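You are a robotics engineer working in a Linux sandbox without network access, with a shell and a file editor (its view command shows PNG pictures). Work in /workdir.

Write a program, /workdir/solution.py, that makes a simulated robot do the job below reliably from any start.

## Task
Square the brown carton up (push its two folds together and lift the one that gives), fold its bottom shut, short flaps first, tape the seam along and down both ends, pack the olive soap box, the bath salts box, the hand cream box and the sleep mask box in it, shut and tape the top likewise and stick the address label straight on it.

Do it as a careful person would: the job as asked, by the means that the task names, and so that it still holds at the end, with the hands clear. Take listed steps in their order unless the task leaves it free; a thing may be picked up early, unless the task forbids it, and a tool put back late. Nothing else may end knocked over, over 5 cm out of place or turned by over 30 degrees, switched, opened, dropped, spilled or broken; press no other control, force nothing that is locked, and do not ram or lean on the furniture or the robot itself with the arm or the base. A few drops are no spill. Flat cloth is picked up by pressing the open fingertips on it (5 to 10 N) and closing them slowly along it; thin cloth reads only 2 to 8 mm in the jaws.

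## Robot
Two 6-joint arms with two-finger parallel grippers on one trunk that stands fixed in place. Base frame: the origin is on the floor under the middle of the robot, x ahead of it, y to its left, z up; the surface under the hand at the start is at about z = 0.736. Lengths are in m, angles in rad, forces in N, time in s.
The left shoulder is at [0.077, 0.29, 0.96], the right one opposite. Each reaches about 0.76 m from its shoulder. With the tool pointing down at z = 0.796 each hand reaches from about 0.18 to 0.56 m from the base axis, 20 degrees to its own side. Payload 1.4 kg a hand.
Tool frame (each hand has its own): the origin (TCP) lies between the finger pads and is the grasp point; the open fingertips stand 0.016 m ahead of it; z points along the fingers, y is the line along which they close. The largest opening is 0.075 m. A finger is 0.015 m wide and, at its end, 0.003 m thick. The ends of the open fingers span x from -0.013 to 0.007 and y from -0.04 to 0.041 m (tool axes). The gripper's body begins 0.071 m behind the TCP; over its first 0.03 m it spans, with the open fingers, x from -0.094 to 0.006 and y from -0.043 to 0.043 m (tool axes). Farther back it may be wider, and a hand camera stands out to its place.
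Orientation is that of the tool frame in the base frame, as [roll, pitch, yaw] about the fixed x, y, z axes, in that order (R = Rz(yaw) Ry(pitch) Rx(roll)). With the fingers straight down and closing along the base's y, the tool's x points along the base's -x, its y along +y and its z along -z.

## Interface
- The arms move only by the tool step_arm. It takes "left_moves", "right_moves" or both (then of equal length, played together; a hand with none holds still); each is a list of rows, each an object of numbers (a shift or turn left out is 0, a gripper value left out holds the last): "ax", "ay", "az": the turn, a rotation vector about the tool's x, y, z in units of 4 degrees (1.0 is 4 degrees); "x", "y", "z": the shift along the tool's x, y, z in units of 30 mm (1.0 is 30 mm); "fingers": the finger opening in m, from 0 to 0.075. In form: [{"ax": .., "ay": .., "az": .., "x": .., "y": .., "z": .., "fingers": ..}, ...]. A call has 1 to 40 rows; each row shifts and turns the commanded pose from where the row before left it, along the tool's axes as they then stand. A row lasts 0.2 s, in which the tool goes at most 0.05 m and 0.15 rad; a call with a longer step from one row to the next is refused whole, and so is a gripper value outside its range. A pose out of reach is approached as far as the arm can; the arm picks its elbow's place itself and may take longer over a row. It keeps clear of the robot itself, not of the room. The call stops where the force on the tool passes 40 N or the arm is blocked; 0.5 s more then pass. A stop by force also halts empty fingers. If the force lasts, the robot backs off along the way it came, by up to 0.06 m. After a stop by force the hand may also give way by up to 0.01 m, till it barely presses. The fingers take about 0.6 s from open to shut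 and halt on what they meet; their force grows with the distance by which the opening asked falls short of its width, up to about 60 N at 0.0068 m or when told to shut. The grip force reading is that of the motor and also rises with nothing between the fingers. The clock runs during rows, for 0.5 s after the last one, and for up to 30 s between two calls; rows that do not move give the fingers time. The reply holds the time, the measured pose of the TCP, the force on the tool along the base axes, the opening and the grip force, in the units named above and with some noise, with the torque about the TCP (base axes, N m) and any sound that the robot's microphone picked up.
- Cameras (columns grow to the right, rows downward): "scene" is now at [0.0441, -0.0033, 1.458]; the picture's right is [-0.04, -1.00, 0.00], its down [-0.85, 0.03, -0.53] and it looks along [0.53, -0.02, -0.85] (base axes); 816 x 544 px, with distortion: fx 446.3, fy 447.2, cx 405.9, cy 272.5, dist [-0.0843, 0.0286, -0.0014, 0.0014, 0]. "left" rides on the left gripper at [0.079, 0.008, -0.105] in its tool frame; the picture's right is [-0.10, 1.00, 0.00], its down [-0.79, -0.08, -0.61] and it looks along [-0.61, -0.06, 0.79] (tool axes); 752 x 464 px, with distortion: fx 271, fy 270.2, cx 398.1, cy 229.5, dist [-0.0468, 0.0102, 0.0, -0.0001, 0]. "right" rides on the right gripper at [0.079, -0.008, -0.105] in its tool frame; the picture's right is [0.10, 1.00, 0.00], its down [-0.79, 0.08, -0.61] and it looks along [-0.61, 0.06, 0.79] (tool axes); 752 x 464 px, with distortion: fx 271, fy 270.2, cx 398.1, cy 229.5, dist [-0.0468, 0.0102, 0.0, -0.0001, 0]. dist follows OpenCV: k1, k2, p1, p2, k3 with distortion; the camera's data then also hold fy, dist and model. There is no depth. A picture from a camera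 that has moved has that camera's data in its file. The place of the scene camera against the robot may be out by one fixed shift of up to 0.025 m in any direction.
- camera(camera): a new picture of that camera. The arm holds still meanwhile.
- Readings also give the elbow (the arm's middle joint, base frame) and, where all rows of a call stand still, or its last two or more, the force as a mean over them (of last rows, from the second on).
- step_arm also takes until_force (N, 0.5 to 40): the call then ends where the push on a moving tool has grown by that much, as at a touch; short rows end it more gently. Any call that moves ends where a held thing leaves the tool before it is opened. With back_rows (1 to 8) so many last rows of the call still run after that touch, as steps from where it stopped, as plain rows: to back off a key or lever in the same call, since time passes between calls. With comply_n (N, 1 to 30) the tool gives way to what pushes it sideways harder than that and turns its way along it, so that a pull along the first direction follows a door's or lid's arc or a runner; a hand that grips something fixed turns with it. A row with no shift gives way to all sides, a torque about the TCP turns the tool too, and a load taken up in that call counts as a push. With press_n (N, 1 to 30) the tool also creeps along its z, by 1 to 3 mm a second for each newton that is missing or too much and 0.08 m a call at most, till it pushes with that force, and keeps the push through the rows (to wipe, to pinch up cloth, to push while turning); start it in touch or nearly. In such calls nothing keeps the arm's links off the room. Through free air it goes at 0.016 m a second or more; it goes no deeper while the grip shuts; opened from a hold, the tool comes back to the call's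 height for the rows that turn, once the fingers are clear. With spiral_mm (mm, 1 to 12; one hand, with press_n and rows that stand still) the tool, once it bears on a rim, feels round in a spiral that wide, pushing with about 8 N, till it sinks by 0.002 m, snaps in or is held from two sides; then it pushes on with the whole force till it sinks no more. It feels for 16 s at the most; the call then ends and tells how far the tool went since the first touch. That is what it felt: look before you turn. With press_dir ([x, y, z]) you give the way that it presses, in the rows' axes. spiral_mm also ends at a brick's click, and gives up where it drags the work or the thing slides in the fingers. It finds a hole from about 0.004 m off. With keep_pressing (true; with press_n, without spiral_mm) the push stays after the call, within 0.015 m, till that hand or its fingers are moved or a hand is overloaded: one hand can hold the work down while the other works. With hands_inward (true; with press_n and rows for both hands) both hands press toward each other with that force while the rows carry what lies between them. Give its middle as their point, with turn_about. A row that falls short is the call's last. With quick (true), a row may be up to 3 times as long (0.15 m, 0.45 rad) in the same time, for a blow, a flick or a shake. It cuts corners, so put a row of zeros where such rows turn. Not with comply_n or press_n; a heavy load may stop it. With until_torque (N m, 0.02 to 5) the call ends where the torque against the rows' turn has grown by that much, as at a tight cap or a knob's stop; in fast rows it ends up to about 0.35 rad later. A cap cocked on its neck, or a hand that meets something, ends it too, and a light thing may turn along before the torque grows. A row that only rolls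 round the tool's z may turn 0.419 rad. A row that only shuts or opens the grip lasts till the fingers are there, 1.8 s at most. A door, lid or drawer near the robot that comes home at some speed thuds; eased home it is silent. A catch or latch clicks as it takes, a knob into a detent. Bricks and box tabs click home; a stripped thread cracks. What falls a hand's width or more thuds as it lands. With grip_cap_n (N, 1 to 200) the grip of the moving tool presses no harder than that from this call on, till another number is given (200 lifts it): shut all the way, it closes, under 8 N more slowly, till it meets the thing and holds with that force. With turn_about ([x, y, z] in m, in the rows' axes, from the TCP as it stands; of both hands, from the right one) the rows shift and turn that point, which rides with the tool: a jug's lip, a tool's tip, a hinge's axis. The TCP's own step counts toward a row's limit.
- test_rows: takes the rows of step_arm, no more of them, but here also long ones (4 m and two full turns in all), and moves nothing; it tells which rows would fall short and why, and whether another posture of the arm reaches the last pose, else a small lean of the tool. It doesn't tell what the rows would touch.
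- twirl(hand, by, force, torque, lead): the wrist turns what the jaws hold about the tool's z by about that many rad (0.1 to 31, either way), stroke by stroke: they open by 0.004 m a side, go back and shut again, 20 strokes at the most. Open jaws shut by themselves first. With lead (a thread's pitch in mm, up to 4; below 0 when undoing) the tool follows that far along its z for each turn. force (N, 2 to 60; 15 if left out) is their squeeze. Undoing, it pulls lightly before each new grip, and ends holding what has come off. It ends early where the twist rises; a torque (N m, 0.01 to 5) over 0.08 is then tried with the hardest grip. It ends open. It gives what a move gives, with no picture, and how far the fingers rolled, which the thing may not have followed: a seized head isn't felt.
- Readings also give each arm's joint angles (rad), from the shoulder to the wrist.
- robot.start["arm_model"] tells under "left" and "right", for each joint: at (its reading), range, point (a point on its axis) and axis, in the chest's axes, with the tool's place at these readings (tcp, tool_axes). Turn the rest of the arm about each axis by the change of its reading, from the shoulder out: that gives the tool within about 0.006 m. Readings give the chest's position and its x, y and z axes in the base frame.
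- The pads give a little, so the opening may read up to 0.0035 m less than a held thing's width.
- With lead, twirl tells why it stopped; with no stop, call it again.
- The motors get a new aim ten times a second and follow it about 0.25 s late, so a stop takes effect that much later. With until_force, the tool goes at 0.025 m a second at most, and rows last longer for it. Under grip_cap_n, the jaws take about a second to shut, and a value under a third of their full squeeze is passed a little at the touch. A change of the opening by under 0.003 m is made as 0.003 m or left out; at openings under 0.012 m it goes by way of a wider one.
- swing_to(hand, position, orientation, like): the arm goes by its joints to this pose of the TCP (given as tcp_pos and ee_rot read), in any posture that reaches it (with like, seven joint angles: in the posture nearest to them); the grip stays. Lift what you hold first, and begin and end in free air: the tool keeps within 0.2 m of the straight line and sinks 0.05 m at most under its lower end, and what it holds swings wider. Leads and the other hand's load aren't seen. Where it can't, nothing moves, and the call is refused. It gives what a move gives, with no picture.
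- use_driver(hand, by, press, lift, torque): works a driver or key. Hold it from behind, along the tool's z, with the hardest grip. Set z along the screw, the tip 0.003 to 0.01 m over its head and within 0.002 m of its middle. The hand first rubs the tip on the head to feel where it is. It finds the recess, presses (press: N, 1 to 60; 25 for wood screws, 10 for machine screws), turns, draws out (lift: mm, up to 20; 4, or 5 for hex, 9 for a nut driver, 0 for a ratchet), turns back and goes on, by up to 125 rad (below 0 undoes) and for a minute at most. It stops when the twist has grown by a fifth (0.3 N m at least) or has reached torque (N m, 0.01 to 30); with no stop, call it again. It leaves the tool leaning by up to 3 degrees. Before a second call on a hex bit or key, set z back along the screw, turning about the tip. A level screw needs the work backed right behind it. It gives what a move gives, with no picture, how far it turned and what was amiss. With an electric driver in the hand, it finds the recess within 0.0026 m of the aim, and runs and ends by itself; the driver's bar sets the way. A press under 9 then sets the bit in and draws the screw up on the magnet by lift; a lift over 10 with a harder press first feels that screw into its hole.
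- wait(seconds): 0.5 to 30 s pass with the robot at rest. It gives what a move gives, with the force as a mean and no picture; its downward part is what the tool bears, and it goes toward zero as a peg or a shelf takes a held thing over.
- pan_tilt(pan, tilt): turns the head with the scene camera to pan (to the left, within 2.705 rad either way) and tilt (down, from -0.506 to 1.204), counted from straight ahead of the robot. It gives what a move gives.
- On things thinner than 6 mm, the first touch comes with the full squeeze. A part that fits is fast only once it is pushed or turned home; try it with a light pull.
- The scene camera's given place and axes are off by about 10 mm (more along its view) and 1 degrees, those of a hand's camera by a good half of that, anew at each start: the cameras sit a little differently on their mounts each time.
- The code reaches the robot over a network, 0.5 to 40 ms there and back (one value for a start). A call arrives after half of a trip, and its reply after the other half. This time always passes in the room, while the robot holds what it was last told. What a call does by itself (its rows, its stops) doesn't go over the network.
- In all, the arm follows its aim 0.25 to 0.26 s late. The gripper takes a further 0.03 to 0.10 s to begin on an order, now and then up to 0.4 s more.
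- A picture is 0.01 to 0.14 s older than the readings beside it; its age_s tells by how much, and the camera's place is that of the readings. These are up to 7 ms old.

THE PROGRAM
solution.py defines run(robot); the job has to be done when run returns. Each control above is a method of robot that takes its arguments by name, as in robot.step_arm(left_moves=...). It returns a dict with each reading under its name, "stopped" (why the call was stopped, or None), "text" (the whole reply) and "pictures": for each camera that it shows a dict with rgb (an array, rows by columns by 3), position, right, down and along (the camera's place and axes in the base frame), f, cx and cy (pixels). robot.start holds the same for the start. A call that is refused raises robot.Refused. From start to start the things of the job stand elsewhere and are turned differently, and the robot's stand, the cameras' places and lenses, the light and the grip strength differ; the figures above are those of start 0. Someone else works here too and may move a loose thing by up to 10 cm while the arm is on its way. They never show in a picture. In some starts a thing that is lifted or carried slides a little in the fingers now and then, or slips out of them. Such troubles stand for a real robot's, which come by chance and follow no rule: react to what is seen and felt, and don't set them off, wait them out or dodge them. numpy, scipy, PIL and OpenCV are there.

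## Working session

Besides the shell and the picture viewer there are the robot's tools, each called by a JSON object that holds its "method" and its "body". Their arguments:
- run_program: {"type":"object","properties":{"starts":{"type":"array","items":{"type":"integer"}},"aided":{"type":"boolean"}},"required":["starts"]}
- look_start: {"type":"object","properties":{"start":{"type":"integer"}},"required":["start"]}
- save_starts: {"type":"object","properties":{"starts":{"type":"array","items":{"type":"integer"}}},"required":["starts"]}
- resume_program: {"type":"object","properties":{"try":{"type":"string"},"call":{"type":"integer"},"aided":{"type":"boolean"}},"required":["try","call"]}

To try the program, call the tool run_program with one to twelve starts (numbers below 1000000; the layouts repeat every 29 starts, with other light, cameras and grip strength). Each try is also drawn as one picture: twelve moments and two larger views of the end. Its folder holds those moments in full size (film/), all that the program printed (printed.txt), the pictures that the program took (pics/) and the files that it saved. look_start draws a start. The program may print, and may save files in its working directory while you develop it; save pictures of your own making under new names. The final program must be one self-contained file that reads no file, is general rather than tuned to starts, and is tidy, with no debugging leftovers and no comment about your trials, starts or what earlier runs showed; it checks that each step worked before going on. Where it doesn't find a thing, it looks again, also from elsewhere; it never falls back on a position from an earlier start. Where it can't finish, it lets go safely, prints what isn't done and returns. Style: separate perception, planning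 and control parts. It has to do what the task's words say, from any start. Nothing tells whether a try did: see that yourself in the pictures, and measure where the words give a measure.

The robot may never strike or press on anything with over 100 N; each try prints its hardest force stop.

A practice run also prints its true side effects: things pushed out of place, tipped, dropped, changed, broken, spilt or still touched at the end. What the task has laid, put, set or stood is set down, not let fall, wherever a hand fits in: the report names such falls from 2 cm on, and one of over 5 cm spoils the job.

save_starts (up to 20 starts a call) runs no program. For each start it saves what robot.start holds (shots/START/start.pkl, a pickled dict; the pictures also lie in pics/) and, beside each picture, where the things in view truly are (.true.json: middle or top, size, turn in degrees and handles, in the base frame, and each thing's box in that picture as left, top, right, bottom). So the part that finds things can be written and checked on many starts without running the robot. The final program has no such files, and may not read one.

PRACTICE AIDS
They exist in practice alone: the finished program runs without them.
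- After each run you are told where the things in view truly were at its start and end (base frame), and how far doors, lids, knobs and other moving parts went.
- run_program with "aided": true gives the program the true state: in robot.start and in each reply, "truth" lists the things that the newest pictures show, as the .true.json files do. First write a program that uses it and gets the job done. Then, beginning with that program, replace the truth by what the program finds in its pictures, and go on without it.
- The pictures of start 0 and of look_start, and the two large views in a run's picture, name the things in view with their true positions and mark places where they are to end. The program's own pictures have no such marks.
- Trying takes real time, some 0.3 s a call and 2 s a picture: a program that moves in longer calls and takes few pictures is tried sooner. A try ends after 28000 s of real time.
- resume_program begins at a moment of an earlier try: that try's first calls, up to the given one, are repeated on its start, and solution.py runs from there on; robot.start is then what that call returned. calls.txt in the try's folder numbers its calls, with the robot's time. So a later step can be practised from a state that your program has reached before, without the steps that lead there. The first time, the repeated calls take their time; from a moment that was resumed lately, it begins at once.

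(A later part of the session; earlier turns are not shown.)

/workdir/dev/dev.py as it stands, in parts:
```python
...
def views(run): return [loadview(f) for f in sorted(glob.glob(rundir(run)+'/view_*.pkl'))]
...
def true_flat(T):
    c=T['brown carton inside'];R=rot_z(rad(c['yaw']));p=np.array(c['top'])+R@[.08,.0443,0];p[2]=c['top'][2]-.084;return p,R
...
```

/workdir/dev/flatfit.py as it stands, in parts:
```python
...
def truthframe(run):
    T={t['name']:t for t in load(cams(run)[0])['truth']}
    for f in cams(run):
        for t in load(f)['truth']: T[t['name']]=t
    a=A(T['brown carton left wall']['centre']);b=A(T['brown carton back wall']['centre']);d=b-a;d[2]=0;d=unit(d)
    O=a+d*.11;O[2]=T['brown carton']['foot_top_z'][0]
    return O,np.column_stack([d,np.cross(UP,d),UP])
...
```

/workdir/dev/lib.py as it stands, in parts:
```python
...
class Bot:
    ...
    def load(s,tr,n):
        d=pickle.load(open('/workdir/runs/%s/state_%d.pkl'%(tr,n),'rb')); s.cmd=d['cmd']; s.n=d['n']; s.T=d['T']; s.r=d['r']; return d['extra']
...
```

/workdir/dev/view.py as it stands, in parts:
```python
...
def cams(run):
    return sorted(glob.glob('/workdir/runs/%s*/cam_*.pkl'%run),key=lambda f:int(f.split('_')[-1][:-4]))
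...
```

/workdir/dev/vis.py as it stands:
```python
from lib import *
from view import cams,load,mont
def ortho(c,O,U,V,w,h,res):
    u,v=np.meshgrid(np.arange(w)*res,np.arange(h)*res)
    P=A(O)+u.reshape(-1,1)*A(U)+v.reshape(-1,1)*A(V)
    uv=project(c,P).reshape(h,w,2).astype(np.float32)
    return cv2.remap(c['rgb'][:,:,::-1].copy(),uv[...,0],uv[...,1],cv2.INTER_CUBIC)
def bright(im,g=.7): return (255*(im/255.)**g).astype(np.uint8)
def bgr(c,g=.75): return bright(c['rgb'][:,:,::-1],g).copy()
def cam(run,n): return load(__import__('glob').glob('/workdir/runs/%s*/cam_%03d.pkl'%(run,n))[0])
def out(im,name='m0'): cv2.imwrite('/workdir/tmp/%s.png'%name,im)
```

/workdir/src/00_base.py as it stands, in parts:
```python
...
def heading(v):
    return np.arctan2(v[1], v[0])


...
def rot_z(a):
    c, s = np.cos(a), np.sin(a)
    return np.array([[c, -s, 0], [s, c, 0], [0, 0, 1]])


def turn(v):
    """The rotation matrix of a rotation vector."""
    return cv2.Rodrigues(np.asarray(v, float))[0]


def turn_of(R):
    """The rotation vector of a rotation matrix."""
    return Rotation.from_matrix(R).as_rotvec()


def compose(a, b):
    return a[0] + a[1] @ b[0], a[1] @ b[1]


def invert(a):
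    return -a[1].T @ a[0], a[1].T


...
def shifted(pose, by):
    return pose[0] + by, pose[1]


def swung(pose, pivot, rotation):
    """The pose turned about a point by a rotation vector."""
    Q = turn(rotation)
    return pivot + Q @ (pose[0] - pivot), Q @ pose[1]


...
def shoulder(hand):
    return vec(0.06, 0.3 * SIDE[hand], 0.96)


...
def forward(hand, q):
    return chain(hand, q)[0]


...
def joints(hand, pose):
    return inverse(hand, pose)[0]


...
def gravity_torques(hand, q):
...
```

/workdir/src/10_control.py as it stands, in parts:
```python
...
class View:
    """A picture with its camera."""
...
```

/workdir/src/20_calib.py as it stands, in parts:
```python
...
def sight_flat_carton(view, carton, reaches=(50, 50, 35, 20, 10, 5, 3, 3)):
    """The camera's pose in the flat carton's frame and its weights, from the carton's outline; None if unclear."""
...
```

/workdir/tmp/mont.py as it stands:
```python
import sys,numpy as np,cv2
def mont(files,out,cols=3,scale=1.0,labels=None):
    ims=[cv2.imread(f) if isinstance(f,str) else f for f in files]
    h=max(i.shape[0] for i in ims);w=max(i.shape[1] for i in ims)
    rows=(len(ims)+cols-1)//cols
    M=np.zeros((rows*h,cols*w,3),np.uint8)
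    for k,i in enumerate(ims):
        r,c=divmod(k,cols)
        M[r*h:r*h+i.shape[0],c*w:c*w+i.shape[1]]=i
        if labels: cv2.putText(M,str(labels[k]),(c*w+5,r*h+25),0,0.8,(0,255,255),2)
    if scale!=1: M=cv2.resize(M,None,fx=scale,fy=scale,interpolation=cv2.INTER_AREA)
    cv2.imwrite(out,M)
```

```bash
cd /workdir && python3 -c "
import json
for t in json.load(open('shots/14/pics/000_scene.true.json'))['things']: print(t)
"; cat runs/009_start14/solution.py; cat dev/ident.py; cat dev/flatfit.py
```

```text
{'name': 'brown carton', 'centre': [0.415, -0.135, 0.743], 'size': [0.22, 0.101, 0.004], 'yaw': -92.0, 'tilt': 0, 'foot_top_z': [0.741, 0.744]}
{'name': 'olive soap box', 'centre': [0.365, 0.076, 0.757], 'size': [0.081, 0.052, 0.032], 'yaw': 79.0, 'tilt': 0, 'foot_top_z': [0.741, 0.773], 'box': [362, 289, 402, 321]}
{'name': 'brown carton inside', 'top': [0.371, -0.133, 0.824], 'size': [0.208, 0.148], 'yaw': -92.0}
{'name': 'bath salts box', 'centre': [0.437, 0.221, 0.763], 'size': [0.076, 0.049, 0.043], 'yaw': 77.0, 'tilt': 0, 'foot_top_z': [0.741, 0.784], 'box': [301, 260, 342, 292]}
{'name': 'hand cream box', 'centre': [0.474, 0.082, 0.757], 'size': [0.092, 0.037, 0.032], 'yaw': 60.0, 'tilt': 0, 'foot_top_z': [0.741, 0.773], 'box': [361, 247, 402, 280]}
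{'name': 'sleep mask box', 'centre': [0.337, 0.208, 0.755], 'size': [0.081, 0.054, 0.028], 'yaw': 159.0, 'tilt': 0, 'foot_top_z': [0.741, 0.769], 'box': [302, 295, 343, 339]}
{'name': 'address label', 'centre': [0.608, 0.067, 0.816], 'size': [0.076, 0.114, 0.0], 'yaw': -90.0, 'tilt': 0, 'foot_top_z': [0.815, 0.817], 'box': [372, 188, 404, 223]}
{'name': 'brown carton left bottom flap', 'centre': [0.329, -0.101, 0.749], 'handles': [[0.296, -0.125, 0.75]], 'moves': 'turns', 'axis': [-0.04, -1.0, 0.03], 'pivot': [0.37, -0.103, 0.749], 'now': 0.0, 'shut_open': [90.0, 0.0], 'box': [427, 303, 499, 340]}
{'name': 'brown carton front bottom flap', 'centre': [0.324, -0.131, 0.743], 'handles': [[0.293, -0.094, 0.743]], 'moves': 'turns', 'axis': [0.04, 1.0, 0.0], 'pivot': [0.365, -0.133, 0.743], 'now': 0.0, 'shut_open': [90.0, 0.0], 'box': [427, 308, 525, 344]}
{'name': 'brown carton left wall', 'centre': [0.416, -0.104, 0.749], 'moves': 'turns', 'axis': [-1.0, 0.04, 0.0], 'pivot': [0.413, -0.184, 0.75], 'now': 2.0, 'shut_open': [90.0, 0.0], 'box': [426, 268, 496, 306]}
{'name': 'brown carton back bottom flap', 'centre': [0.318, -0.291, 0.752], 'handles': [[0.284, -0.325, 0.752]], 'moves': 'turns', 'axis': [-0.04, -1.0, 0.0], 'pivot': [0.358, -0.292, 0.752], 'now': 0.0, 'shut_open': [90.0, 0.0], 'box': [498, 306, 599, 345]}
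{'name': 'brown carton back wall', 'centre': [0.409, -0.294, 0.752], 'moves': 'turns', 'axis': [-1.0, 0.04, 0.0], 'pivot': [0.405, -0.404, 0.75], 'now': 178.0, 'shut_open': [90.0, 0.0], 'box': [492, 268, 592, 311]}
{'name': 'brown carton left top flap', 'centre': [0.504, -0.108, 0.749], 'handles': [[0.536, -0.109, 0.749]], 'moves': 'turns', 'axis': [0.04, 1.0, -0.03], 'pivot': [0.463, -0.106, 0.749], 'now': 0.0, 'shut_open': [90.0, 0.0], 'box': [427, 241, 492, 270]}
{'name': 'twine spool', 'centre': [0.407, 0.32, 0.786], 'size': [0.062, 0.062, 0.091], 'yaw': -87.0, 'tilt': 0, 'foot_top_z': [0.741, 0.832], 'box': [256, 276, 295, 302]}
{'name': 'brown carton front top flap', 'centre': [0.507, -0.138, 0.743], 'handles': [[0.539, -0.139, 0.743]], 'moves': 'turns', 'axis': [-0.04, -1.0, 0.0], 'pivot': [0.466, -0.137, 0.743], 'now': 0.0, 'shut_open': [90.0, 0.0], 'box': [427, 240, 494, 270]}
{'name': 'brown carton back top flap', 'centre': [0.5, -0.298, 0.752], 'handles': [[0.533, -0.299, 0.752]], 'moves': 'turns', 'axis': [0.04, 1.0, 0.0], 'pivot': [0.46, -0.296, 0.752], 'now': 0.0, 'shut_open': [90.0, 0.0], 'box': [492, 243, 582, 272]}
import sys; sys.path.insert(0,'/workdir/dev')
from dev import *
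def exp(robot):
    rig=Rig(robot);c0=true_flat(robot.T);print('true',c0[0],deg(heading(c0[1][:,0])))
    carton=do_calib(rig,c0);snap(rig,'cal',carton)
def run(robot):
    exp(Spy(robot))
from flatfit import *
def torques(h,q):
    p,R,P,Ax=fk(h,q,True)
    ms=[(1,1.24,(P[1]+P[2])/2),(2,.85,(P[2]+P[3])/2),(3,.46,P[3]+.7*(P[4]-P[3])),(4,.35,P[4]+R[:,2]*.03),(5,.51,P[4]+R[:,2]*.085),(5,.0,p+R@CAMP[h])]
    return A([sum(np.dot(np.cross(c-P[j],[0,0,-9.81*m]),Ax[j]) for k,m,c in ms if k>=j) for j in range(6)])
def data(run,h):
    R=pickle.load(open('/workdir/tmp/fit_%s.pkl'%run,'rb'));D=[];qp=None
    for c,x,cov,n,obs in R:
        if c['name']!=h: continue
        q=ik(h,*c['pose'][h]); 
        if q is None: q=c['q'][h]
        dq=q-qp if qp is not None else q*0; qp=q
        if n<85 or np.abs(x[:3]).max()>.03: continue
        p,Rt=fk(h,q);Rcam=np.column_stack([c['right'],c['down'],c['along']])
        D.append(dict(q=q,dq=dq,tau=torques(h,q),mp=Rt.T@(A(c['position'])-p),mR=Rt.T@Rcam,cp=A(c['position'])+x[:3],cR=rotv(x[3:])@Rcam,W=np.linalg.inv(np.linalg.cholesky(cov/4+np.diag([.0003]*3+[.001]*3)**2))))
    return D
def model(h,d,v,terms):
    q=d['q']+v[6:12];k=12
    for t in terms:
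        f={'tau':d['tau']/[1,5,5,1,1,1],'sgn':np.tanh(d['tau']/.1),'dir':np.tanh(d['dq']/.03),'q':d['q']-[0,0,1.5,0,1.57,0],'sin':np.sin(d['q']),'cos':np.cos(d['q']),'s2':np.sin(2*d['q']),'c2':np.cos(2*d['q'])}[t]
        q=q+v[k:k+6]*f;k+=6
    p,R=fk(h,q)
    return np.r_[p+R@(d['mp']+v[:3])-d['cp'],logR(R@rotv(v[3:6])@d['mR']@d['cR'].T)]
if __name__=='__main__':
  import sys
  for run in sys.argv[1:]:
    for h in SIDE:
        D=data(run,h);print(run,h,len(D),'mount',D[0]['mp'],np.std([d['mp'] for d in D],0))
        for terms in [[],['tau'],['sgn'],['dir'],['q'],['sin','cos'],['tau','sgn'],['tau','dir'],['tau','q'],['tau','sgn','dir'],['tau','sin','cos']]:
            n=12+6*len(terms);pr=np.r_[[.005]*3,[.015]*3,[.04]*6,[.03]*(n-12)]
            r=least_squares(lambda v:np.r_[np.concatenate([d['W']@model(h,d,v,terms) for d in D]),v/pr],np.zeros(n),loss='soft_l1',x_scale=.01,max_nfev=12)
            E=A([model(h,d,r.x,terms) for d in D])
            print('  ',terms,'cost %.0f'%r.cost,'mm',np.round(np.median(np.abs(E[:,:3]),0)*1480,1),'deg',np.round(deg(np.median(np.abs(E[:,3:]),0))*1.48,2))
            if terms in(['tau','sgn','dir'],): print('      ',np.round(r.x[:3]*1000,1),np.round(deg(r.x[3:6]),2),'\n',np.round(deg(r.x[6:]).reshape(-1,6),2))
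from vis import *
from scipy.optimize import least_squares
def ztop(x): return np.where(x<-.03,.008+(x+.19)/.16*.0056,.0136)
def outline(step=.008):
    segs=[]
    for s in (1,-1):
        segs+=[((-.187,.1275*s),(-.033,.1275*s),(0,s)),((-.027,.1315*s),(.187,.1315*s),(0,s)),
               ((-.187,.05*s),(-.187,.1275*s),(-1,0)),((.187,.054*s),(.187,.1315*s),(1,0))]
    segs+=[((-.19,-.046),(-.19,.046),(-1,0)),((.19,-.05),(.19,.05),(1,0))]
    P=[];N=[];K=[]
    for s in (1,-1): segs.append(((-.03,.055*s),(-.03,.122*s),(2,0)))
    for a,b,n in segs:
        a,b=A(a),A(b);m=int(np.linalg.norm(b-a)/step)
        for t in (np.arange(m)+.5)/m:
            p=a+(b-a)*t;P.append([*p,ztop(p[0])]);N.append([*unit(n),0]);K.append(n[0]==2)
    return A(P),A(N),A(K)
OP,ON,OK=outline()
def moved(c,x):
    Q=rotv(x[3:6]);d=dict(c);d['position']=A(c['position'])+x[:3]
    for k in('right','down','along'): d[k]=Q@c[k]
    return d
def handmask(c):
    m=np.ones(c['rgb'].shape[:2],np.uint8)
    if c['name']!='scene':
        o=0 if c['name']=='left' else 6
        cv2.fillPoly(m,[A([[375,170],[420,170],[490,300],[500,345],[590,360],[590,464],[200,464],[200,360],[290,345],[300,290]])+[o,0]],0)
    m[:3]=m[-3:]=0;m[:,:3]=m[:,-3:]=0
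    return m
def samp(im,uv): return cv2.remap(im,uv[...,0].astype(np.float32),uv[...,1].astype(np.float32),cv2.INTER_LINEAR,borderValue=0)
def fit(c,O,Rc,dbg=False):
    P=O+OP@Rc.T;N=ON@Rc.T;L=np.log(cv2.GaussianBlur(c['rgb'].astype(np.float32),(0,0),.6)+6);M=handmask(c).astype(np.float32)
    g=np.mgrid[-.14:.15:.02,-.08:.09:.02].reshape(2,-1).T;I=O+np.column_stack([g,np.full(len(g),.013)])@Rc.T
    uv=project(c,I)[None];v=samp(L,uv)[0][samp(M,uv)[0]>.99];v=v[v[:,0]-v[:,2]>.25]
    if len(v)<10: return None
    col=np.median(v,0);D=L-col;lum=D.mean(2);ch=np.linalg.norm(D-lum[...,None],axis=2)
    dist=np.sqrt((ch/.09)**2+(lum/.35)**2);p=np.exp(-.5*dist**2).astype(np.float32)
    lin=cv2.GaussianBlur(c['rgb'].astype(np.float32),(0,0),.5)
    x=np.zeros(6)
    for it,Ls in enumerate([50,50,35,20,10,5,3,3]):
        cc=moved(c,x);uv=project(cc,P);n=project(cc,P+N*.002)-uv;t=project(cc,P+np.cross(N,UP)*.002)-uv
        t/=np.linalg.norm(t,axis=1)[:,None];nn=np.column_stack([-t[:,1],t[:,0]]);n=nn*np.sign((nn*n).sum(1))[:,None]
        w=6 if Ls>5 else 1.5;st=1 if Ls>5 else .25;s=np.arange(-Ls-w,Ls+w+.01,st);G=uv[:,None]+n[:,None]*s[None,:,None];k=int(w/st)
        m=samp(M,G)>.99
        if Ls>5: f=samp(p,G)
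        else:
            cl=samp(lin,G);ins=cl[:,:4].mean(1);f=-np.linalg.norm(cl-ins[:,None],axis=2)/40
        cs=np.cumsum(np.pad(f,((0,0),(1,0))),1);j=np.arange(k,len(s)-k)
        sc=((cs[:,j]-cs[:,j-k])-(cs[:,j+k+1]-cs[:,j+1]))/k
        if Ls<=5:
            ff=samp(lin,G).mean(2);sc2=(ff[:,j-k]+ff[:,j+k]-2*ff[:,j])/60;sc[OK]=sc2[OK]
        else: sc[OK]=0
        sc*=m[:,j-k]&m[:,j+k]&m[:,j];b=sc.argmax(1);ok=(sc.max(1)>.3)&((P-cc['position'])@cc['along']>.05)
        if Ls<=5: ok&=(b>0)&(b<len(j)-1)
        T=uv+n*s[j[b]][:,None]
        def res(x): return ((project(moved(c,x),P[ok])-T[ok])*n[ok]).sum(1)
        sg=max(Ls/8,.4)
        r=least_squares(lambda x:np.r_[res(x)/sg,x/[.02,.02,.02,.06,.06,.06]*.5],x,loss='cauchy',x_scale=.01);x=r.x
    e=res(x);inl=np.abs(e)<1
    J=r.jac[:ok.sum()][inl];cov=np.linalg.inv(J.T@J+np.eye(6)*1e-3)*8
    if dbg:
        im=bgr(c)
        for u in project(c,P): cv2.circle(im,tuple(np.clip(u,-1e4,1e4).astype(int)),1,(255,0,0),-1)
        for u,i in zip(T[ok],inl): cv2.circle(im,tuple(u.astype(int)),2,(0,255,0) if i else (0,0,255),-1)
        return x,cov,inl.sum(),im
    return x,cov,inl.sum(),dict(P=P[ok][inl],T=T[ok][inl],n=n[ok][inl])
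def truthframe(run):
    T={t['name']:t for t in load(cams(run)[0])['truth']}
    for f in cams(run):
        for t in load(f)['truth']: T[t['name']]=t
    a=A(T['brown carton left wall']['centre']);b=A(T['brown carton back wall']['centre']);d=b-a;d[2]=0;d=unit(d)
    O=a+d*.11;O[2]=T['brown carton']['foot_top_z'][0]
    return O,np.column_stack([d,np.cross(UP,d),UP])
if __name__=='__main__':
    import sys
    for run in sys.argv[1:]:
        O,Rc=truthframe(run);R=[];ims=[]
        for f in cams(run):
            c=load(f);r=fit(c,O,Rc)
            if r is None: continue
            x,cov,n,obs=r;c.pop('rgb');c.pop('truth');R.append((c,x,cov,n,obs))
            if c['name']=='scene' or len(R)%4==0: print(f[-7:-4],c['name'][0],n,np.round(x[:3]*1000,1),np.round(deg(x[3:]),2),np.round(np.sqrt(np.diag(cov))[:3]*1000,1))
        pickle.dump(R,open('/workdir/tmp/fit_%s.pkl'%run,'wb'))
```

```bash
cd /workdir && cat > tmp/c1.py <<'E'
import sys; sys.path.insert(0,'/workdir/dev')
from dev import *
V=views('009')
T={}
for v in V: T.update(v.truth)
C=true_flat(V[0].truth);print(C[0],deg(heading(C[1][:,0])))
for v in V:
    v.pose=v.told
    s=sight_flat_carton(v,C)
    if s is None: print(v.n,'none');continue
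    p,R=compose(C,s[0]); 
    cov=np.linalg.inv(s[1].T@s[1])
    print(v.n,v.name,'dp mm',np.round((p-v.told[0])*1000,1),'dR',np.round(deg(turn_of(R@v.told[1].T)),2),'sd',np.round(np.sqrt(np.diag(cov))[:3]*1000,1),'q',np.round(deg(v.q.get(v.name,np.zeros(1)))))
E
python3 tmp/c1.py
```

```text
[ 0.4125 -0.2145  0.74  ] -92.0
3 scene dp mm [-11.8  20.    6.9] dR [ 0.13  1.38 -0.84] sd [4.6 3.2 3.8] q [0.]
5 left dp mm [ 0.8  3.  -1.2] dR [1.06 4.37 1.91] sd [0.8 1.3 1.3] q [ 21.  20.  97.  52.  41. -25.]
7 left dp mm [ 8.3  6.3 -4. ] dR [2.97 3.91 1.38] sd [0.9 1.  1.4] q [45. 24. 91. 30. 58. 28.]
9 left dp mm [11.7 11.  -6.6] dR [2.96 2.6  1.61] sd [1.2 1.2 1.6] q [ 61.  30.  65.  63. 111.  -1.]
11 left dp mm [ 15.8  11.1 -11.2] dR [3.1  2.62 0.89] sd [0.8 1.  1.1] q [ 64.  15. 107.  14. 118. -26.]
13 left dp mm [  5.8   6.3 -13.7] dR [2.25 3.46 0.9 ] sd [1.  1.  1.4] q [ 47. -22. 145.   4.  82. -28.]
15 left dp mm [ 11.5   8.3 -18.3] dR [1.88 3.93 1.18] sd [0.9 2.1 1.2] q [ 45.  15.  93.  45.  76. -95.]
17 left dp mm [ 10.   14.  -10.5] dR [2.42 3.31 1.79] sd [0.8 2.  1. ] q [ 49.  46.  42.  80.  75. -48.]
19 left dp mm [ -7.1   6.7 -14.3] dR [0.32 5.04 1.82] sd [0.9 1.1 1.3] q [ 17.  52.  40.  80.  39. -98.]
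22 right dp mm [-2.8 -4.3 12.9] dR [0.3  2.4  1.72] sd [1.6 1.3 1.3] q [  4.   6. 103.  69.  73. -18.]
24 right dp mm [-2.8  2.6 -0.3] dR [3.05 0.5  1.54] sd [0.9 1.  1.7] q [-42.   3. 105.  69.  61. -82.]
26 right dp mm [  1.3 -10.7 -10.8] dR [1.29 2.14 1.62] sd [1.4 1.7 1.3] q [ -15.  -21.  145.   25.   52. -109.]
28 right dp mm [ -1.1 -12.1  -1.9] dR [-1.64  2.8   2.35] sd [1.5 1.5 2. ] q [ 20. -32. 145.  30.  90. -63.]
30 right dp mm [-1.   5.  -4.1] dR [-3.94  3.57  1.71] sd [1.2 1.  1.3] q [ 31. -27. 147.  18. 110.  90.]
32 right dp mm [3.3 1.8 1.5] dR [-3.19  4.18  1.98] sd [1.4 1.9 1.9] q [ 39. -11. 110.  66. 112. 111.]
34 right dp mm [ 0.3  3.6 10.6] dR [-2.48  2.93  2.09] sd [1.4 1.3 1.3] q [33. 29. 69. 80. 90. 44.]
36 right dp mm [ 7.9 -9.1  3.6] dR [0.05 3.43 2.09] sd [1.8 1.4 1. ] q [  22.   33.   70.   79.   99. -111.]
```

```bash
cd /workdir && cat > tmp/c2.py <<'E'
import sys; sys.path.insert(0,'/workdir/dev')
from dev import *
import lib,flatfit
# unify datasets into Views
def old_views(run):
    out=[]
    O,Rc=flatfit.truthframe(run)
    for f in flatfit.cams(run):
        c=flatfit.load(f)
        q={}
        for h in HANDS:
            q[h]=joints(h,c['pose'][h])
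        v=View(c['name'],c,q); v.arms={h:(q[h],c.get('w',{}).get(h,0.0) if isinstance(c.get('w'),dict) else 0.0) for h in HANDS}; v.n=int(f[-7:-4]); out.append(v)
    return out,(O,Rc),c
if __name__=='__main__':
    D={}
    for run in ['007_start0','007_start7']:
        V,C,c=old_views(run); print(c.keys())
        S=[(v,sight_flat_carton(v,C)) for v in V]; S=[s for s in S if s[1]]; print(run,len(S),len(V))
        for v,_ in S: v.rgb=None
        D[run]=(S,C)
    V=views('009');C=true_flat(V[0].truth)
    for v in V: v.pose=v.told
    S=[(v,sight_flat_carton(v,C)) for v in V]; S=[s for s in S if s[1]]
    for v,_ in S: v.rgb=None
    D['009']=(S,C)
    pickle.dump({k:([(v.__dict__,s) for v,s in S],C) for k,(S,C) in D.items()},open('/workdir/tmp/sight.pkl','wb'))
E
python3 tmp/c2.py; cat dev/vis.py
```

```text
dict_keys(['position', 'right', 'down', 'along', 'f', 'cx', 'cy', 'fy', 'dist', 'model', 'age_s', 'rgb', 'truth', 'pose', 'q', 'name', 'w'])
007_start0 53 53
dict_keys(['position', 'right', 'down', 'along', 'f', 'cx', 'cy', 'fy', 'dist', 'model', 'age_s', 'rgb', 'truth', 'pose', 'q', 'name', 'w'])
007_start7 53 53
from lib import *
from view import cams,load,mont
def ortho(c,O,U,V,w,h,res):
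    u,v=np.meshgrid(np.arange(w)*res,np.arange(h)*res)
    P=A(O)+u.reshape(-1,1)*A(U)+v.reshape(-1,1)*A(V)
    uv=project(c,P).reshape(h,w,2).astype(np.float32)
    return cv2.remap(c['rgb'][:,:,::-1].copy(),uv[...,0],uv[...,1],cv2.INTER_CUBIC)
def bright(im,g=.7): return (255*(im/255.)**g).astype(np.uint8)
def bgr(c,g=.75): return bright(c['rgb'][:,:,::-1],g).copy()
def cam(run,n): return load(__import__('glob').glob('/workdir/runs/%s*/cam_%03d.pkl'%(run,n))[0])
def out(im,name='m0'): cv2.imwrite('/workdir/tmp/%s.png'%name,im)
```

```bash
cd /workdir && cat > tmp/c3.py <<'E'
import sys; sys.path.insert(0,'/workdir/dev')
from dev import *
D=pickle.load(open('/workdir/tmp/sight.pkl','rb'))
def mk(d):
    v=View.__new__(View);v.__dict__.update(d);return v
for run,(S,C) in D.items():
    for h in HANDS:
        SS=[(mk(d),s) for d,s in S if d['name']==h]
        rows=[]
        for v,(seen,W) in SS:
            q=v.q[h];it=compose(invert(forward(h,q)),v.told)
            rows.append((q,it,seen,W,gravity_torques(h,q)))
        for mode in ['off','off+flex','off+flex+carton']:
            n=12+(6 if 'flex' in mode else 0)+(4 if 'carton' in mode else 0)
            pr=np.r_[[.004]*3,[.012]*3,[.04]*6,[.01]*6,[.03]*4][:n]
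            def res(z,raw=False):
                x=z*pr;out=[];CC=C if n<22 else (C[0]+x[18:21],rot_z(x[21])@C[1])
                for q,it,seen,W,tau in rows:
                    qq=q+x[6:12]+(x[12:18]*tau if n>12 else 0)
                    p,R=compose(invert(CC),compose(forward(h,qq),compose(it,(x[:3],turn(x[3:6])))))
                    e=np.r_[p-seen[0],turn_of(R@seen[1].T)]
                    out.append(e if raw else W@e)
                return np.array(out) if raw else np.r_[np.concatenate(out),z]
            r=least_squares(res,np.zeros(n),loss='soft_l1',f_scale=1.5);x=r.x*pr;E=res(r.x,True)
            tcp=np.array([forward(h,q+x[6:12]+(x[12:18]*tau if n>12 else 0))[0]-forward(h,q)[0] for q,_,_,_,tau in rows])
            print(run,h,len(rows),mode,'cost %.0f'%r.cost,'res',np.round(np.median(abs(E),0)*1.48*np.r_[[1000]*3,[57.3]*3],1),'mount',np.round(x[:3]*1000,1),'off',np.round(deg(x[6:12]),1),'flex',np.round(x[12:18]*1000,1),'cart',np.round(x[18:]*1000,1),'tcp',np.round(tcp.mean(0)*1000),np.round(tcp.std(0)*1000))
E
python3 tmp/c3.py
```

```text
007_start0 left 24 off cost 188 res [2.4 2.9 2.9 0.3 0.2 0.3] mount [-8.1  1.9  6.9] off [-0.3  0.9 -0.8  2.4  0.6 -4.1] flex [] cart [] tcp [ 0.  5. -7.] [2. 2. 4.]
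007_start0 left 24 off+flex cost 175 res [2.6 3.1 3.3 0.3 0.2 0.3] mount [-7.8  1.9  7.4] off [-0.2  0.6 -1.   2.1  0.7 -4. ] flex [ 0.   0.4  1.   8.8 -2.2  0. ] cart [] tcp [-0.  5. -7.] [2. 3. 4.]
007_start0 left 24 off+flex+carton cost 142 res [1.7 1.2 1.2 0.2 0.2 0.2] mount [-7.5  2.3  5.2] off [-0.1 -0.7  0.4  2.   0.6 -3.9] flex [0.  1.2 0.9 6.3 4.8 0. ] cart [-6.1  3.5  0.1  1.3] tcp [-5.  7. -7.] [2. 3. 4.]
007_start0 right 24 off cost 128 res [3.7 2.3 2.4 0.4 0.5 0.2] mount [-0.8 -1.6 -8.6] off [-0.5 -0.6  0.7 -0.8 -1.4 -2.3] flex [] cart [] tcp [ 0.  0. -0.] [1. 1. 2.]
007_start0 right 24 off+flex cost 107 res [3.4 1.8 1.6 0.3 0.5 0.2] mount [-1.1 -1.2 -8.6] off [-0.4 -1.   0.3 -1.  -1.4 -2.3] flex [-0.   1.4  2.2  9.4 -3.3  0. ] cart [] tcp [-0.  0. -1.] [1. 1. 2.]
007_start0 right 24 off+flex+carton cost 84 res [2.6 1.3 1.6 0.3 0.4 0.1] mount [-0.9 -2.2 -7. ] off [-0.  -0.9  0.7 -1.1 -1.4 -1.9] flex [ 0.   1.2  0.7 10.6 -2.3  0. ] cart [ 0.8  3.5 -1.8 -0.8] tcp [-0.  2. -1.] [2. 1. 2.]
007_start7 left 24 off cost 338 res [2.8 4.  2.5 0.3 0.3 0.4] mount [-4.3 -2.3  1.8] off [-0.8  0.9 -0.5  2.2  0.   1.6] flex [] cart [] tcp [ 1.  6. -6.] [2. 2. 3.]
007_start7 left 24 off+flex cost 312 res [2.4 4.1 2.3 0.3 0.2 0.4] mount [-3.7 -2.7  2.3] off [-0.8  0.7 -1.1  2.   0.1  1.7] flex [ 0.   0.3  2.3 10.5 -0.3  0. ] cart [] tcp [ 1.  6. -6.] [2. 2. 3.]
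007_start7 left 24 off+flex+carton cost 257 res [1.8 1.2 1.6 0.2 0.2 0.3] mount [-3.7 -2.6  2.1] off [-0.3 -0.4 -0.1  1.9  0.   2.1] flex [ 0.   1.2  1.8 11.5  6.6 -0. ] cart [-6.7 -1.   1.   1.1] tcp [-4.  6. -5.] [2. 3. 4.]
007_start7 right 24 off cost 164 res [3.4 2.9 1.4 0.2 0.4 0.2] mount [ 0.3 11.3  1.6] off [-0.6 -1.4  2.5 -3.2 -2.2 -2.2] flex [] cart [] tcp [ 0.  2. -4.] [3. 1. 3.]
007_start7 right 24 off+flex cost 108 res [4.1 2.2 1.  0.3 0.4 0.2] mount [-0.4 10.6  2.3] off [-0.5 -2.3  1.4 -3.  -2.1 -2. ] flex [0.  3.2 4.2 8.3 8.4 0. ] cart [] tcp [ 0.  2. -4.] [2. 1. 3.]
007_start7 right 24 off+flex+carton cost 75 res [2.8 1.4 0.7 0.2 0.3 0.2] mount [-0.5  7.5  6.9] off [-0.2 -1.3  0.8 -2.5 -2.1 -1.9] flex [-0.   1.7  1.6 11.7  7.5  0. ] cart [ 5.2  3.9 -2.   1. ] tcp [ 3.  4. -1.] [3. 2. 3.]
009 left 8 off cost 75 res [1.9 2.6 3.9 0.4 0.5 0.2] mount [ 3.  -5.3  7.5] off [-1.9  1.2 -0.9  3.9 -1.  -0.2] flex [] cart [] tcp [ 1. 15. -8.] [3. 2. 3.]
009 left 8 off+flex cost 68 res [1.4 3.5 3.2 0.3 0.4 0.2] mount [ 3.  -7.   7.7] off [-1.9  1.5 -2.6  4.  -1.  -0.1] flex [ 0.  -0.6  5.4  1.9 13.3  0. ] cart [] tcp [ 1. 15. -7.] [3. 2. 4.]
009 left 8 off+flex+carton cost 36 res [1.1 1.2 1.4 0.1 0.1 0.2] mount [ 0.2 -4.   2.8] off [-1.  -0.7  0.   4.4 -1.   0.6] flex [-0.   1.5 -0.7  9.6  8.  -0. ] cart [-15.    2.1   7.3  -2.6] tcp [-8. 14. -4.] [3. 3. 4.]
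009 right 8 off cost 138 res [2.9 2.9 6.1 0.3 0.3 0.2] mount [ 7.2 -2.9 -5.2] off [-0.7  2.4 -2.5  3.8 -0.7 -2.1] flex [] cart [] tcp [-3. -3. -3.] [1. 2. 3.]
009 right 8 off+flex cost 88 res [4.1 2.1 3.2 0.5 0.6 0.2] mount [ 6.4 -1.7 -6.2] off [-0.6  4.  -4.9  4.1 -0.6 -2.2] flex [ -0.   -5.2   7.7 -14.5 -26.    0. ] cart [] tcp [-2. -3. -2.] [1. 2. 4.]
009 right 8 off+flex+carton cost 30 res [1.9 1.  1.2 0.3 0.2 0.1] mount [  7.6   0.  -11.1] off [-0.1  0.5 -0.1  3.2 -0.8 -1.6] flex [-0.  -0.3  1.   2.  -2.5 -0. ] cart [-13.9   1.1   0.1  -0.8] tcp [-12.  -1.  -6.] [2. 6. 5.]
```

```bash
cd /workdir && cat > tmp/c4.py <<'E'
import sys; sys.path.insert(0,'/workdir/dev')
from dev import *
D=pickle.load(open('/workdir/tmp/sight.pkl','rb'))
def mk(d):
    v=View.__new__(View);v.__dict__.update(d);return v
ST={'007_start0':0,'007_start7':7,'009':14}
for run,(S,C) in D.items():
    st=pickle.load(open('/workdir/shots/%d/start.pkl'%ST[run],'rb'))
    for h in HANDS:
        q0=np.array(st[h+'_joint angles'])[[0,1,3,4,5,6]]
        SS=[(mk(d),s) for d,s in S if d['name']==h]
        rows=[]
        for v,(seen,W) in SS:
            q=v.q[h];it=compose(invert(forward(h,q)),v.told)
            rows.append((q,it,seen,W,gravity_torques(h,q)))
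        for mode in ['base','base+rot']:
            n=15+(3 if 'rot' in mode else 0)
            pr=np.r_[[.006]*3,[.012]*3,[.012,.012,.012,.04,.04,.04],[.03]*3,[.02]*3][:n]
            def tp(x,q,tau):
                P=forward(h,q+x[6:12]+FLEX*tau)
                if n>15: P=swung(P,shoulder(h),x[15:18])
                return shifted(P,x[12:15])
            def res(z,raw=False):
                x=z*pr;out=[]
                for q,it,seen,W,tau in rows:
                    p,R=compose(invert(C),compose(tp(x,q,tau),compose(it,(x[:3],turn(x[3:6])))))
                    e=np.r_[p-seen[0],turn_of(R@seen[1].T)]
                    out.append(e if raw else W@e)
                return np.array(out) if raw else np.r_[np.concatenate(out),z]
            r=least_squares(res,np.zeros(n),loss='soft_l1',f_scale=1.5);x=r.x*pr;E=res(r.x,True)
            print(run,h,len(rows),mode,'cost %.0f'%r.cost,'res',np.round(np.median(abs(E),0)*1.48*np.r_[[1000]*3,[57.3]*3],1),'mount',np.round(x[:3]*1000,1),np.round(deg(x[3:6]),1),'off',np.round(deg(x[6:12]),1),'base',np.round(x[12:15]*1000,1),np.round(deg(x[15:]),1),'tcp0',np.round((tp(x,q0,gravity_torques(h,q0))[0]-forward(h,q0)[0])*1000,1))
E
python3 tmp/c4.py; python3 -c "
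import pickle
s=pickle.load(open('/workdir/shots/14/start.pkl','rb'));print(s['arm_model']);print(s['text'])"
```

```text
007_start0 left 24 base cost 142 res [2.  1.2 1.4 0.1 0.2 0.2] mount [-7.9  2.1  5.5] [-0.  -0.2  0.4] off [ 0.  -0.2  0.1  1.9  0.6 -4.1] base [ 6.  -2.1  0.7] [] tcp0 [-1.4  7.6  0.1]
007_start0 left 24 base+rot cost 125 res [1.5 1.2 1.3 0.3 0.1 0.2] mount [-7.6  1.9  5.5] [-0.1 -0.3  0.3] off [ 0.   0.1  0.   2.   0.4 -3.7] base [ 6.6 -1.2 -0.5] [ 0.1 -0.6 -0.1] tcp0 [-1.3  6.9  0.3]
007_start0 right 24 base cost 88 res [2.5 1.4 1.7 0.4 0.4 0.1] mount [-0.8 -2.9 -6.6] [-0.3 -0.3 -0.4] off [-0.  -0.7  0.5 -1.1 -1.4 -1.9] base [-1.2 -3.8  2.5] [] tcp0 [-1.3 -0.9  1.7]
007_start0 right 24 base+rot cost 71 res [2.  0.8 1.  0.2 0.3 0.1] mount [-1.3 -2.1 -7. ] [-0.3 -0.2 -0.4] off [ 0.  -0.2  0.4 -1.1 -1.5 -1.7] base [-1.5 -4.1  0.7] [-0.1 -0.6  0.1] tcp0 [-1.7 -0.5  0.4]
007_start7 left 24 base cost 263 res [1.9 1.1 1.4 0.2 0.3 0.3] mount [-4.2 -2.4  1.6] [-0.  -0.3 -0.3] off [-0.2 -0.1  0.1  2.   0.   2. ] base [ 7.2  1.3 -1. ] [] tcp0 [-1.6  3.5 -1.2]
007_start7 left 24 base+rot cost 247 res [1.2 1.2 1.5 0.4 0.2 0.3] mount [-4.  -1.8  0.9] [-0.  -0.3 -0.3] off [-0.   0.4 -0.1  2.1 -0.1  2.3] base [ 7.7  1.6 -3.1] [-0.1 -0.7  0. ] tcp0 [-1.2  2.5 -1.2]
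007_start7 right 24 base cost 83 res [3.2 1.8 0.7 0.2 0.3 0.2] mount [-0.4  7.2  7.4] [ 0.1 -0.1 -0.3] off [-0.3 -0.8  0.4 -2.3 -2.1 -1.9] base [-6.9 -3.6  1.1] [] tcp0 [-3.7  2.4  1.3]
007_start7 right 24 base+rot cost 76 res [3.2 1.7 0.8 0.3 0.4 0.1] mount [-0.8  7.6  6.7] [ 0.1 -0.  -0.2] off [-0.1 -0.6  0.3 -2.2 -2.2 -1.8] base [-6.7 -3.7  0. ] [-0.3 -0.3 -0.1] tcp0 [-4.   3.2 -0.3]
009 left 8 base cost 38 res [1.3 1.3 1.4 0.2 0.1 0.2] mount [ 0.1 -4.3  3.2] [-0.2  0.4  0.2] off [-1.   0.  -0.5  4.1 -0.9  0.7] base [13.1 -1.2 -4.9] [] tcp0 [-0.   7.  -1.3]
009 left 8 base+rot cost 36 res [1.3 1.1 0.8 0.2 0.1 0.1] mount [ 0.3 -4.7  3.1] [-0.3  0.3  0.2] off [-0.3 -0.2 -0.5  4.1 -1.1  0.8] base [12.9 -1.2 -4.5] [ 0.4 -0.   0.8] tcp0 [-0.4  6.3 -0.7]
009 right 8 base cost 30 res [1.9 0.9 1.4 0.3 0.3 0.1] mount [  8.   -0.2 -11.7] [-0.5 -0.3 -0.7] off [-0.  -0.  -0.   3.3 -0.8 -1.8] base [15.2 -1.  -0.9] [] tcp0 [ 1.5 -8.   0.1]
009 right 8 base+rot cost 23 res [2.1 1.1 1.2 0.3 0.3 0.1] mount [  8.3   1.3 -12.1] [-0.3 -0.2 -0.7] off [ 0.   0.6 -0.3  3.7 -1.  -1.6] base [15.4 -1.6 -4.8] [-0.  -0.9  0. ] tcp0 [ 0.7 -7.9 -1.6]
{'left': {'at': [0.46269, 0.15307, 0.0, 1.49784, 1.48301, 1.55963, 0.46426], 'range': [[-2.58309, 3.01942], [-1.53589, 2.05949], [0.0, 0.0], [0.03491, 3.05433], [-1.53589, 1.53589], [0.03491, 3.10669], [-2.05949, 2.05949]], 'point': [[0.06, 0.3, -0.0409], [0.0779, 0.2911, 0.0], [0.0779, 0.2911, 0.0], [0.1139, 0.2731, 0.2609], [0.3367, 0.1619, 0.3011], [0.3726, 0.1441, 0.2274], [0.3373, 0.1612, 0.1918]], 'axis': [[0.0, 0.0, -1.0], [0.4464, 0.8949, 0.0], [0.0, 0.0, 0.0], [0.4464, 0.8949, 0.0], [0.4464, 0.8949, 0.0], [0.8948, -0.4464, 0.0077], [-0.0019, 0.0134, 0.9999]], 'slides': [False, False, False, False, False, False, False], 'tcp': [0.2936, 0.1594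, 0.0608], 'tool_axes': [[-1.0, -0.0015, -0.0019], [-0.0014, 0.9999, -0.0134], [0.0019, -0.0134, -0.9999]]}, 'right': {'at': [0.53442, 0.25761, 0.0, 1.53973, 1.33204, 1.56067, 0.5318], 'range': [[-2.58309, 3.01942], [-1.53589, 2.05949], [0.0, 0.0], [0.03491, 3.05433], [-1.53589, 1.53589], [0.03491, 3.10669], [-2.05949, 2.05949]], 'point': [[0.06, -0.3, -0.0409], [0.0772, -0.2898, 0.0], [0.0772, -0.2898, 0.0], [0.1351, -0.2555, 0.2553], [0.3521, -0.1271, 0.2587], [0.3869, -0.1065, 0.1852], [0.3531, -0.1261, 0.1494]], 'axis': [[0.0, 0.0, 1.0], [-0.5093, 0.8606, 0.0], [0.0, 0.0, 0.0], [-0.5093, 0.8606, 0.0], [-0.5093, 0.8606, 0.0], [-0.8605, -0.5093, -0.0121], [0.0052, 0.015, -0.9999]], 'slides': [False, False, False, False, False, False, False], 'tcp': [0.3098, -0.1242, 0.0182], 'tool_axes': [[-1.0, -0.0026, -0.0053], [-0.0027, 0.9999, 0.0149], [0.0052, 0.015, -0.9999]]}}
t: 0.0
left_tcp_pos: [0.2935, 0.1593, 1.0208]
left_ee_rot: [-3.128, 0.002, -3.14]
left_ft_force: [-0.3, -0.2, 0.3]
left_moment: [0.04, 0.03, -0.03]
left_grip_width: 0.0751
left_grip_force: 0.0
left_joint angles: [0.463, 0.154, 0.0, 1.497, 1.484, 1.56, 0.464]
left_elbow: [0.114, 0.2729, 1.2212]
right_tcp_pos: [0.3099, -0.1241, 0.9783]
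right_ee_rot: [3.126, 0.005, -3.14]
right_ft_force: [0.4, -0.5, 1.0]
right_moment: [0.01, -0.01, 0.0]
right_grip_width: 0.0751
right_grip_force: 0.1
right_joint angles: [0.534, 0.258, 0.0, 1.539, 1.332, 1.56, 0.532]
right_elbow: [0.1349, -0.256, 1.215]
chest position: [0.0001, 0.0, 0.9602]
chest axes: [[1.0, 0.0, 0.0], [0.0, 1.0, 0.0], [0.0, 0.0, 1.0]]
head pan, tilt: [0.023, 1.016]
```

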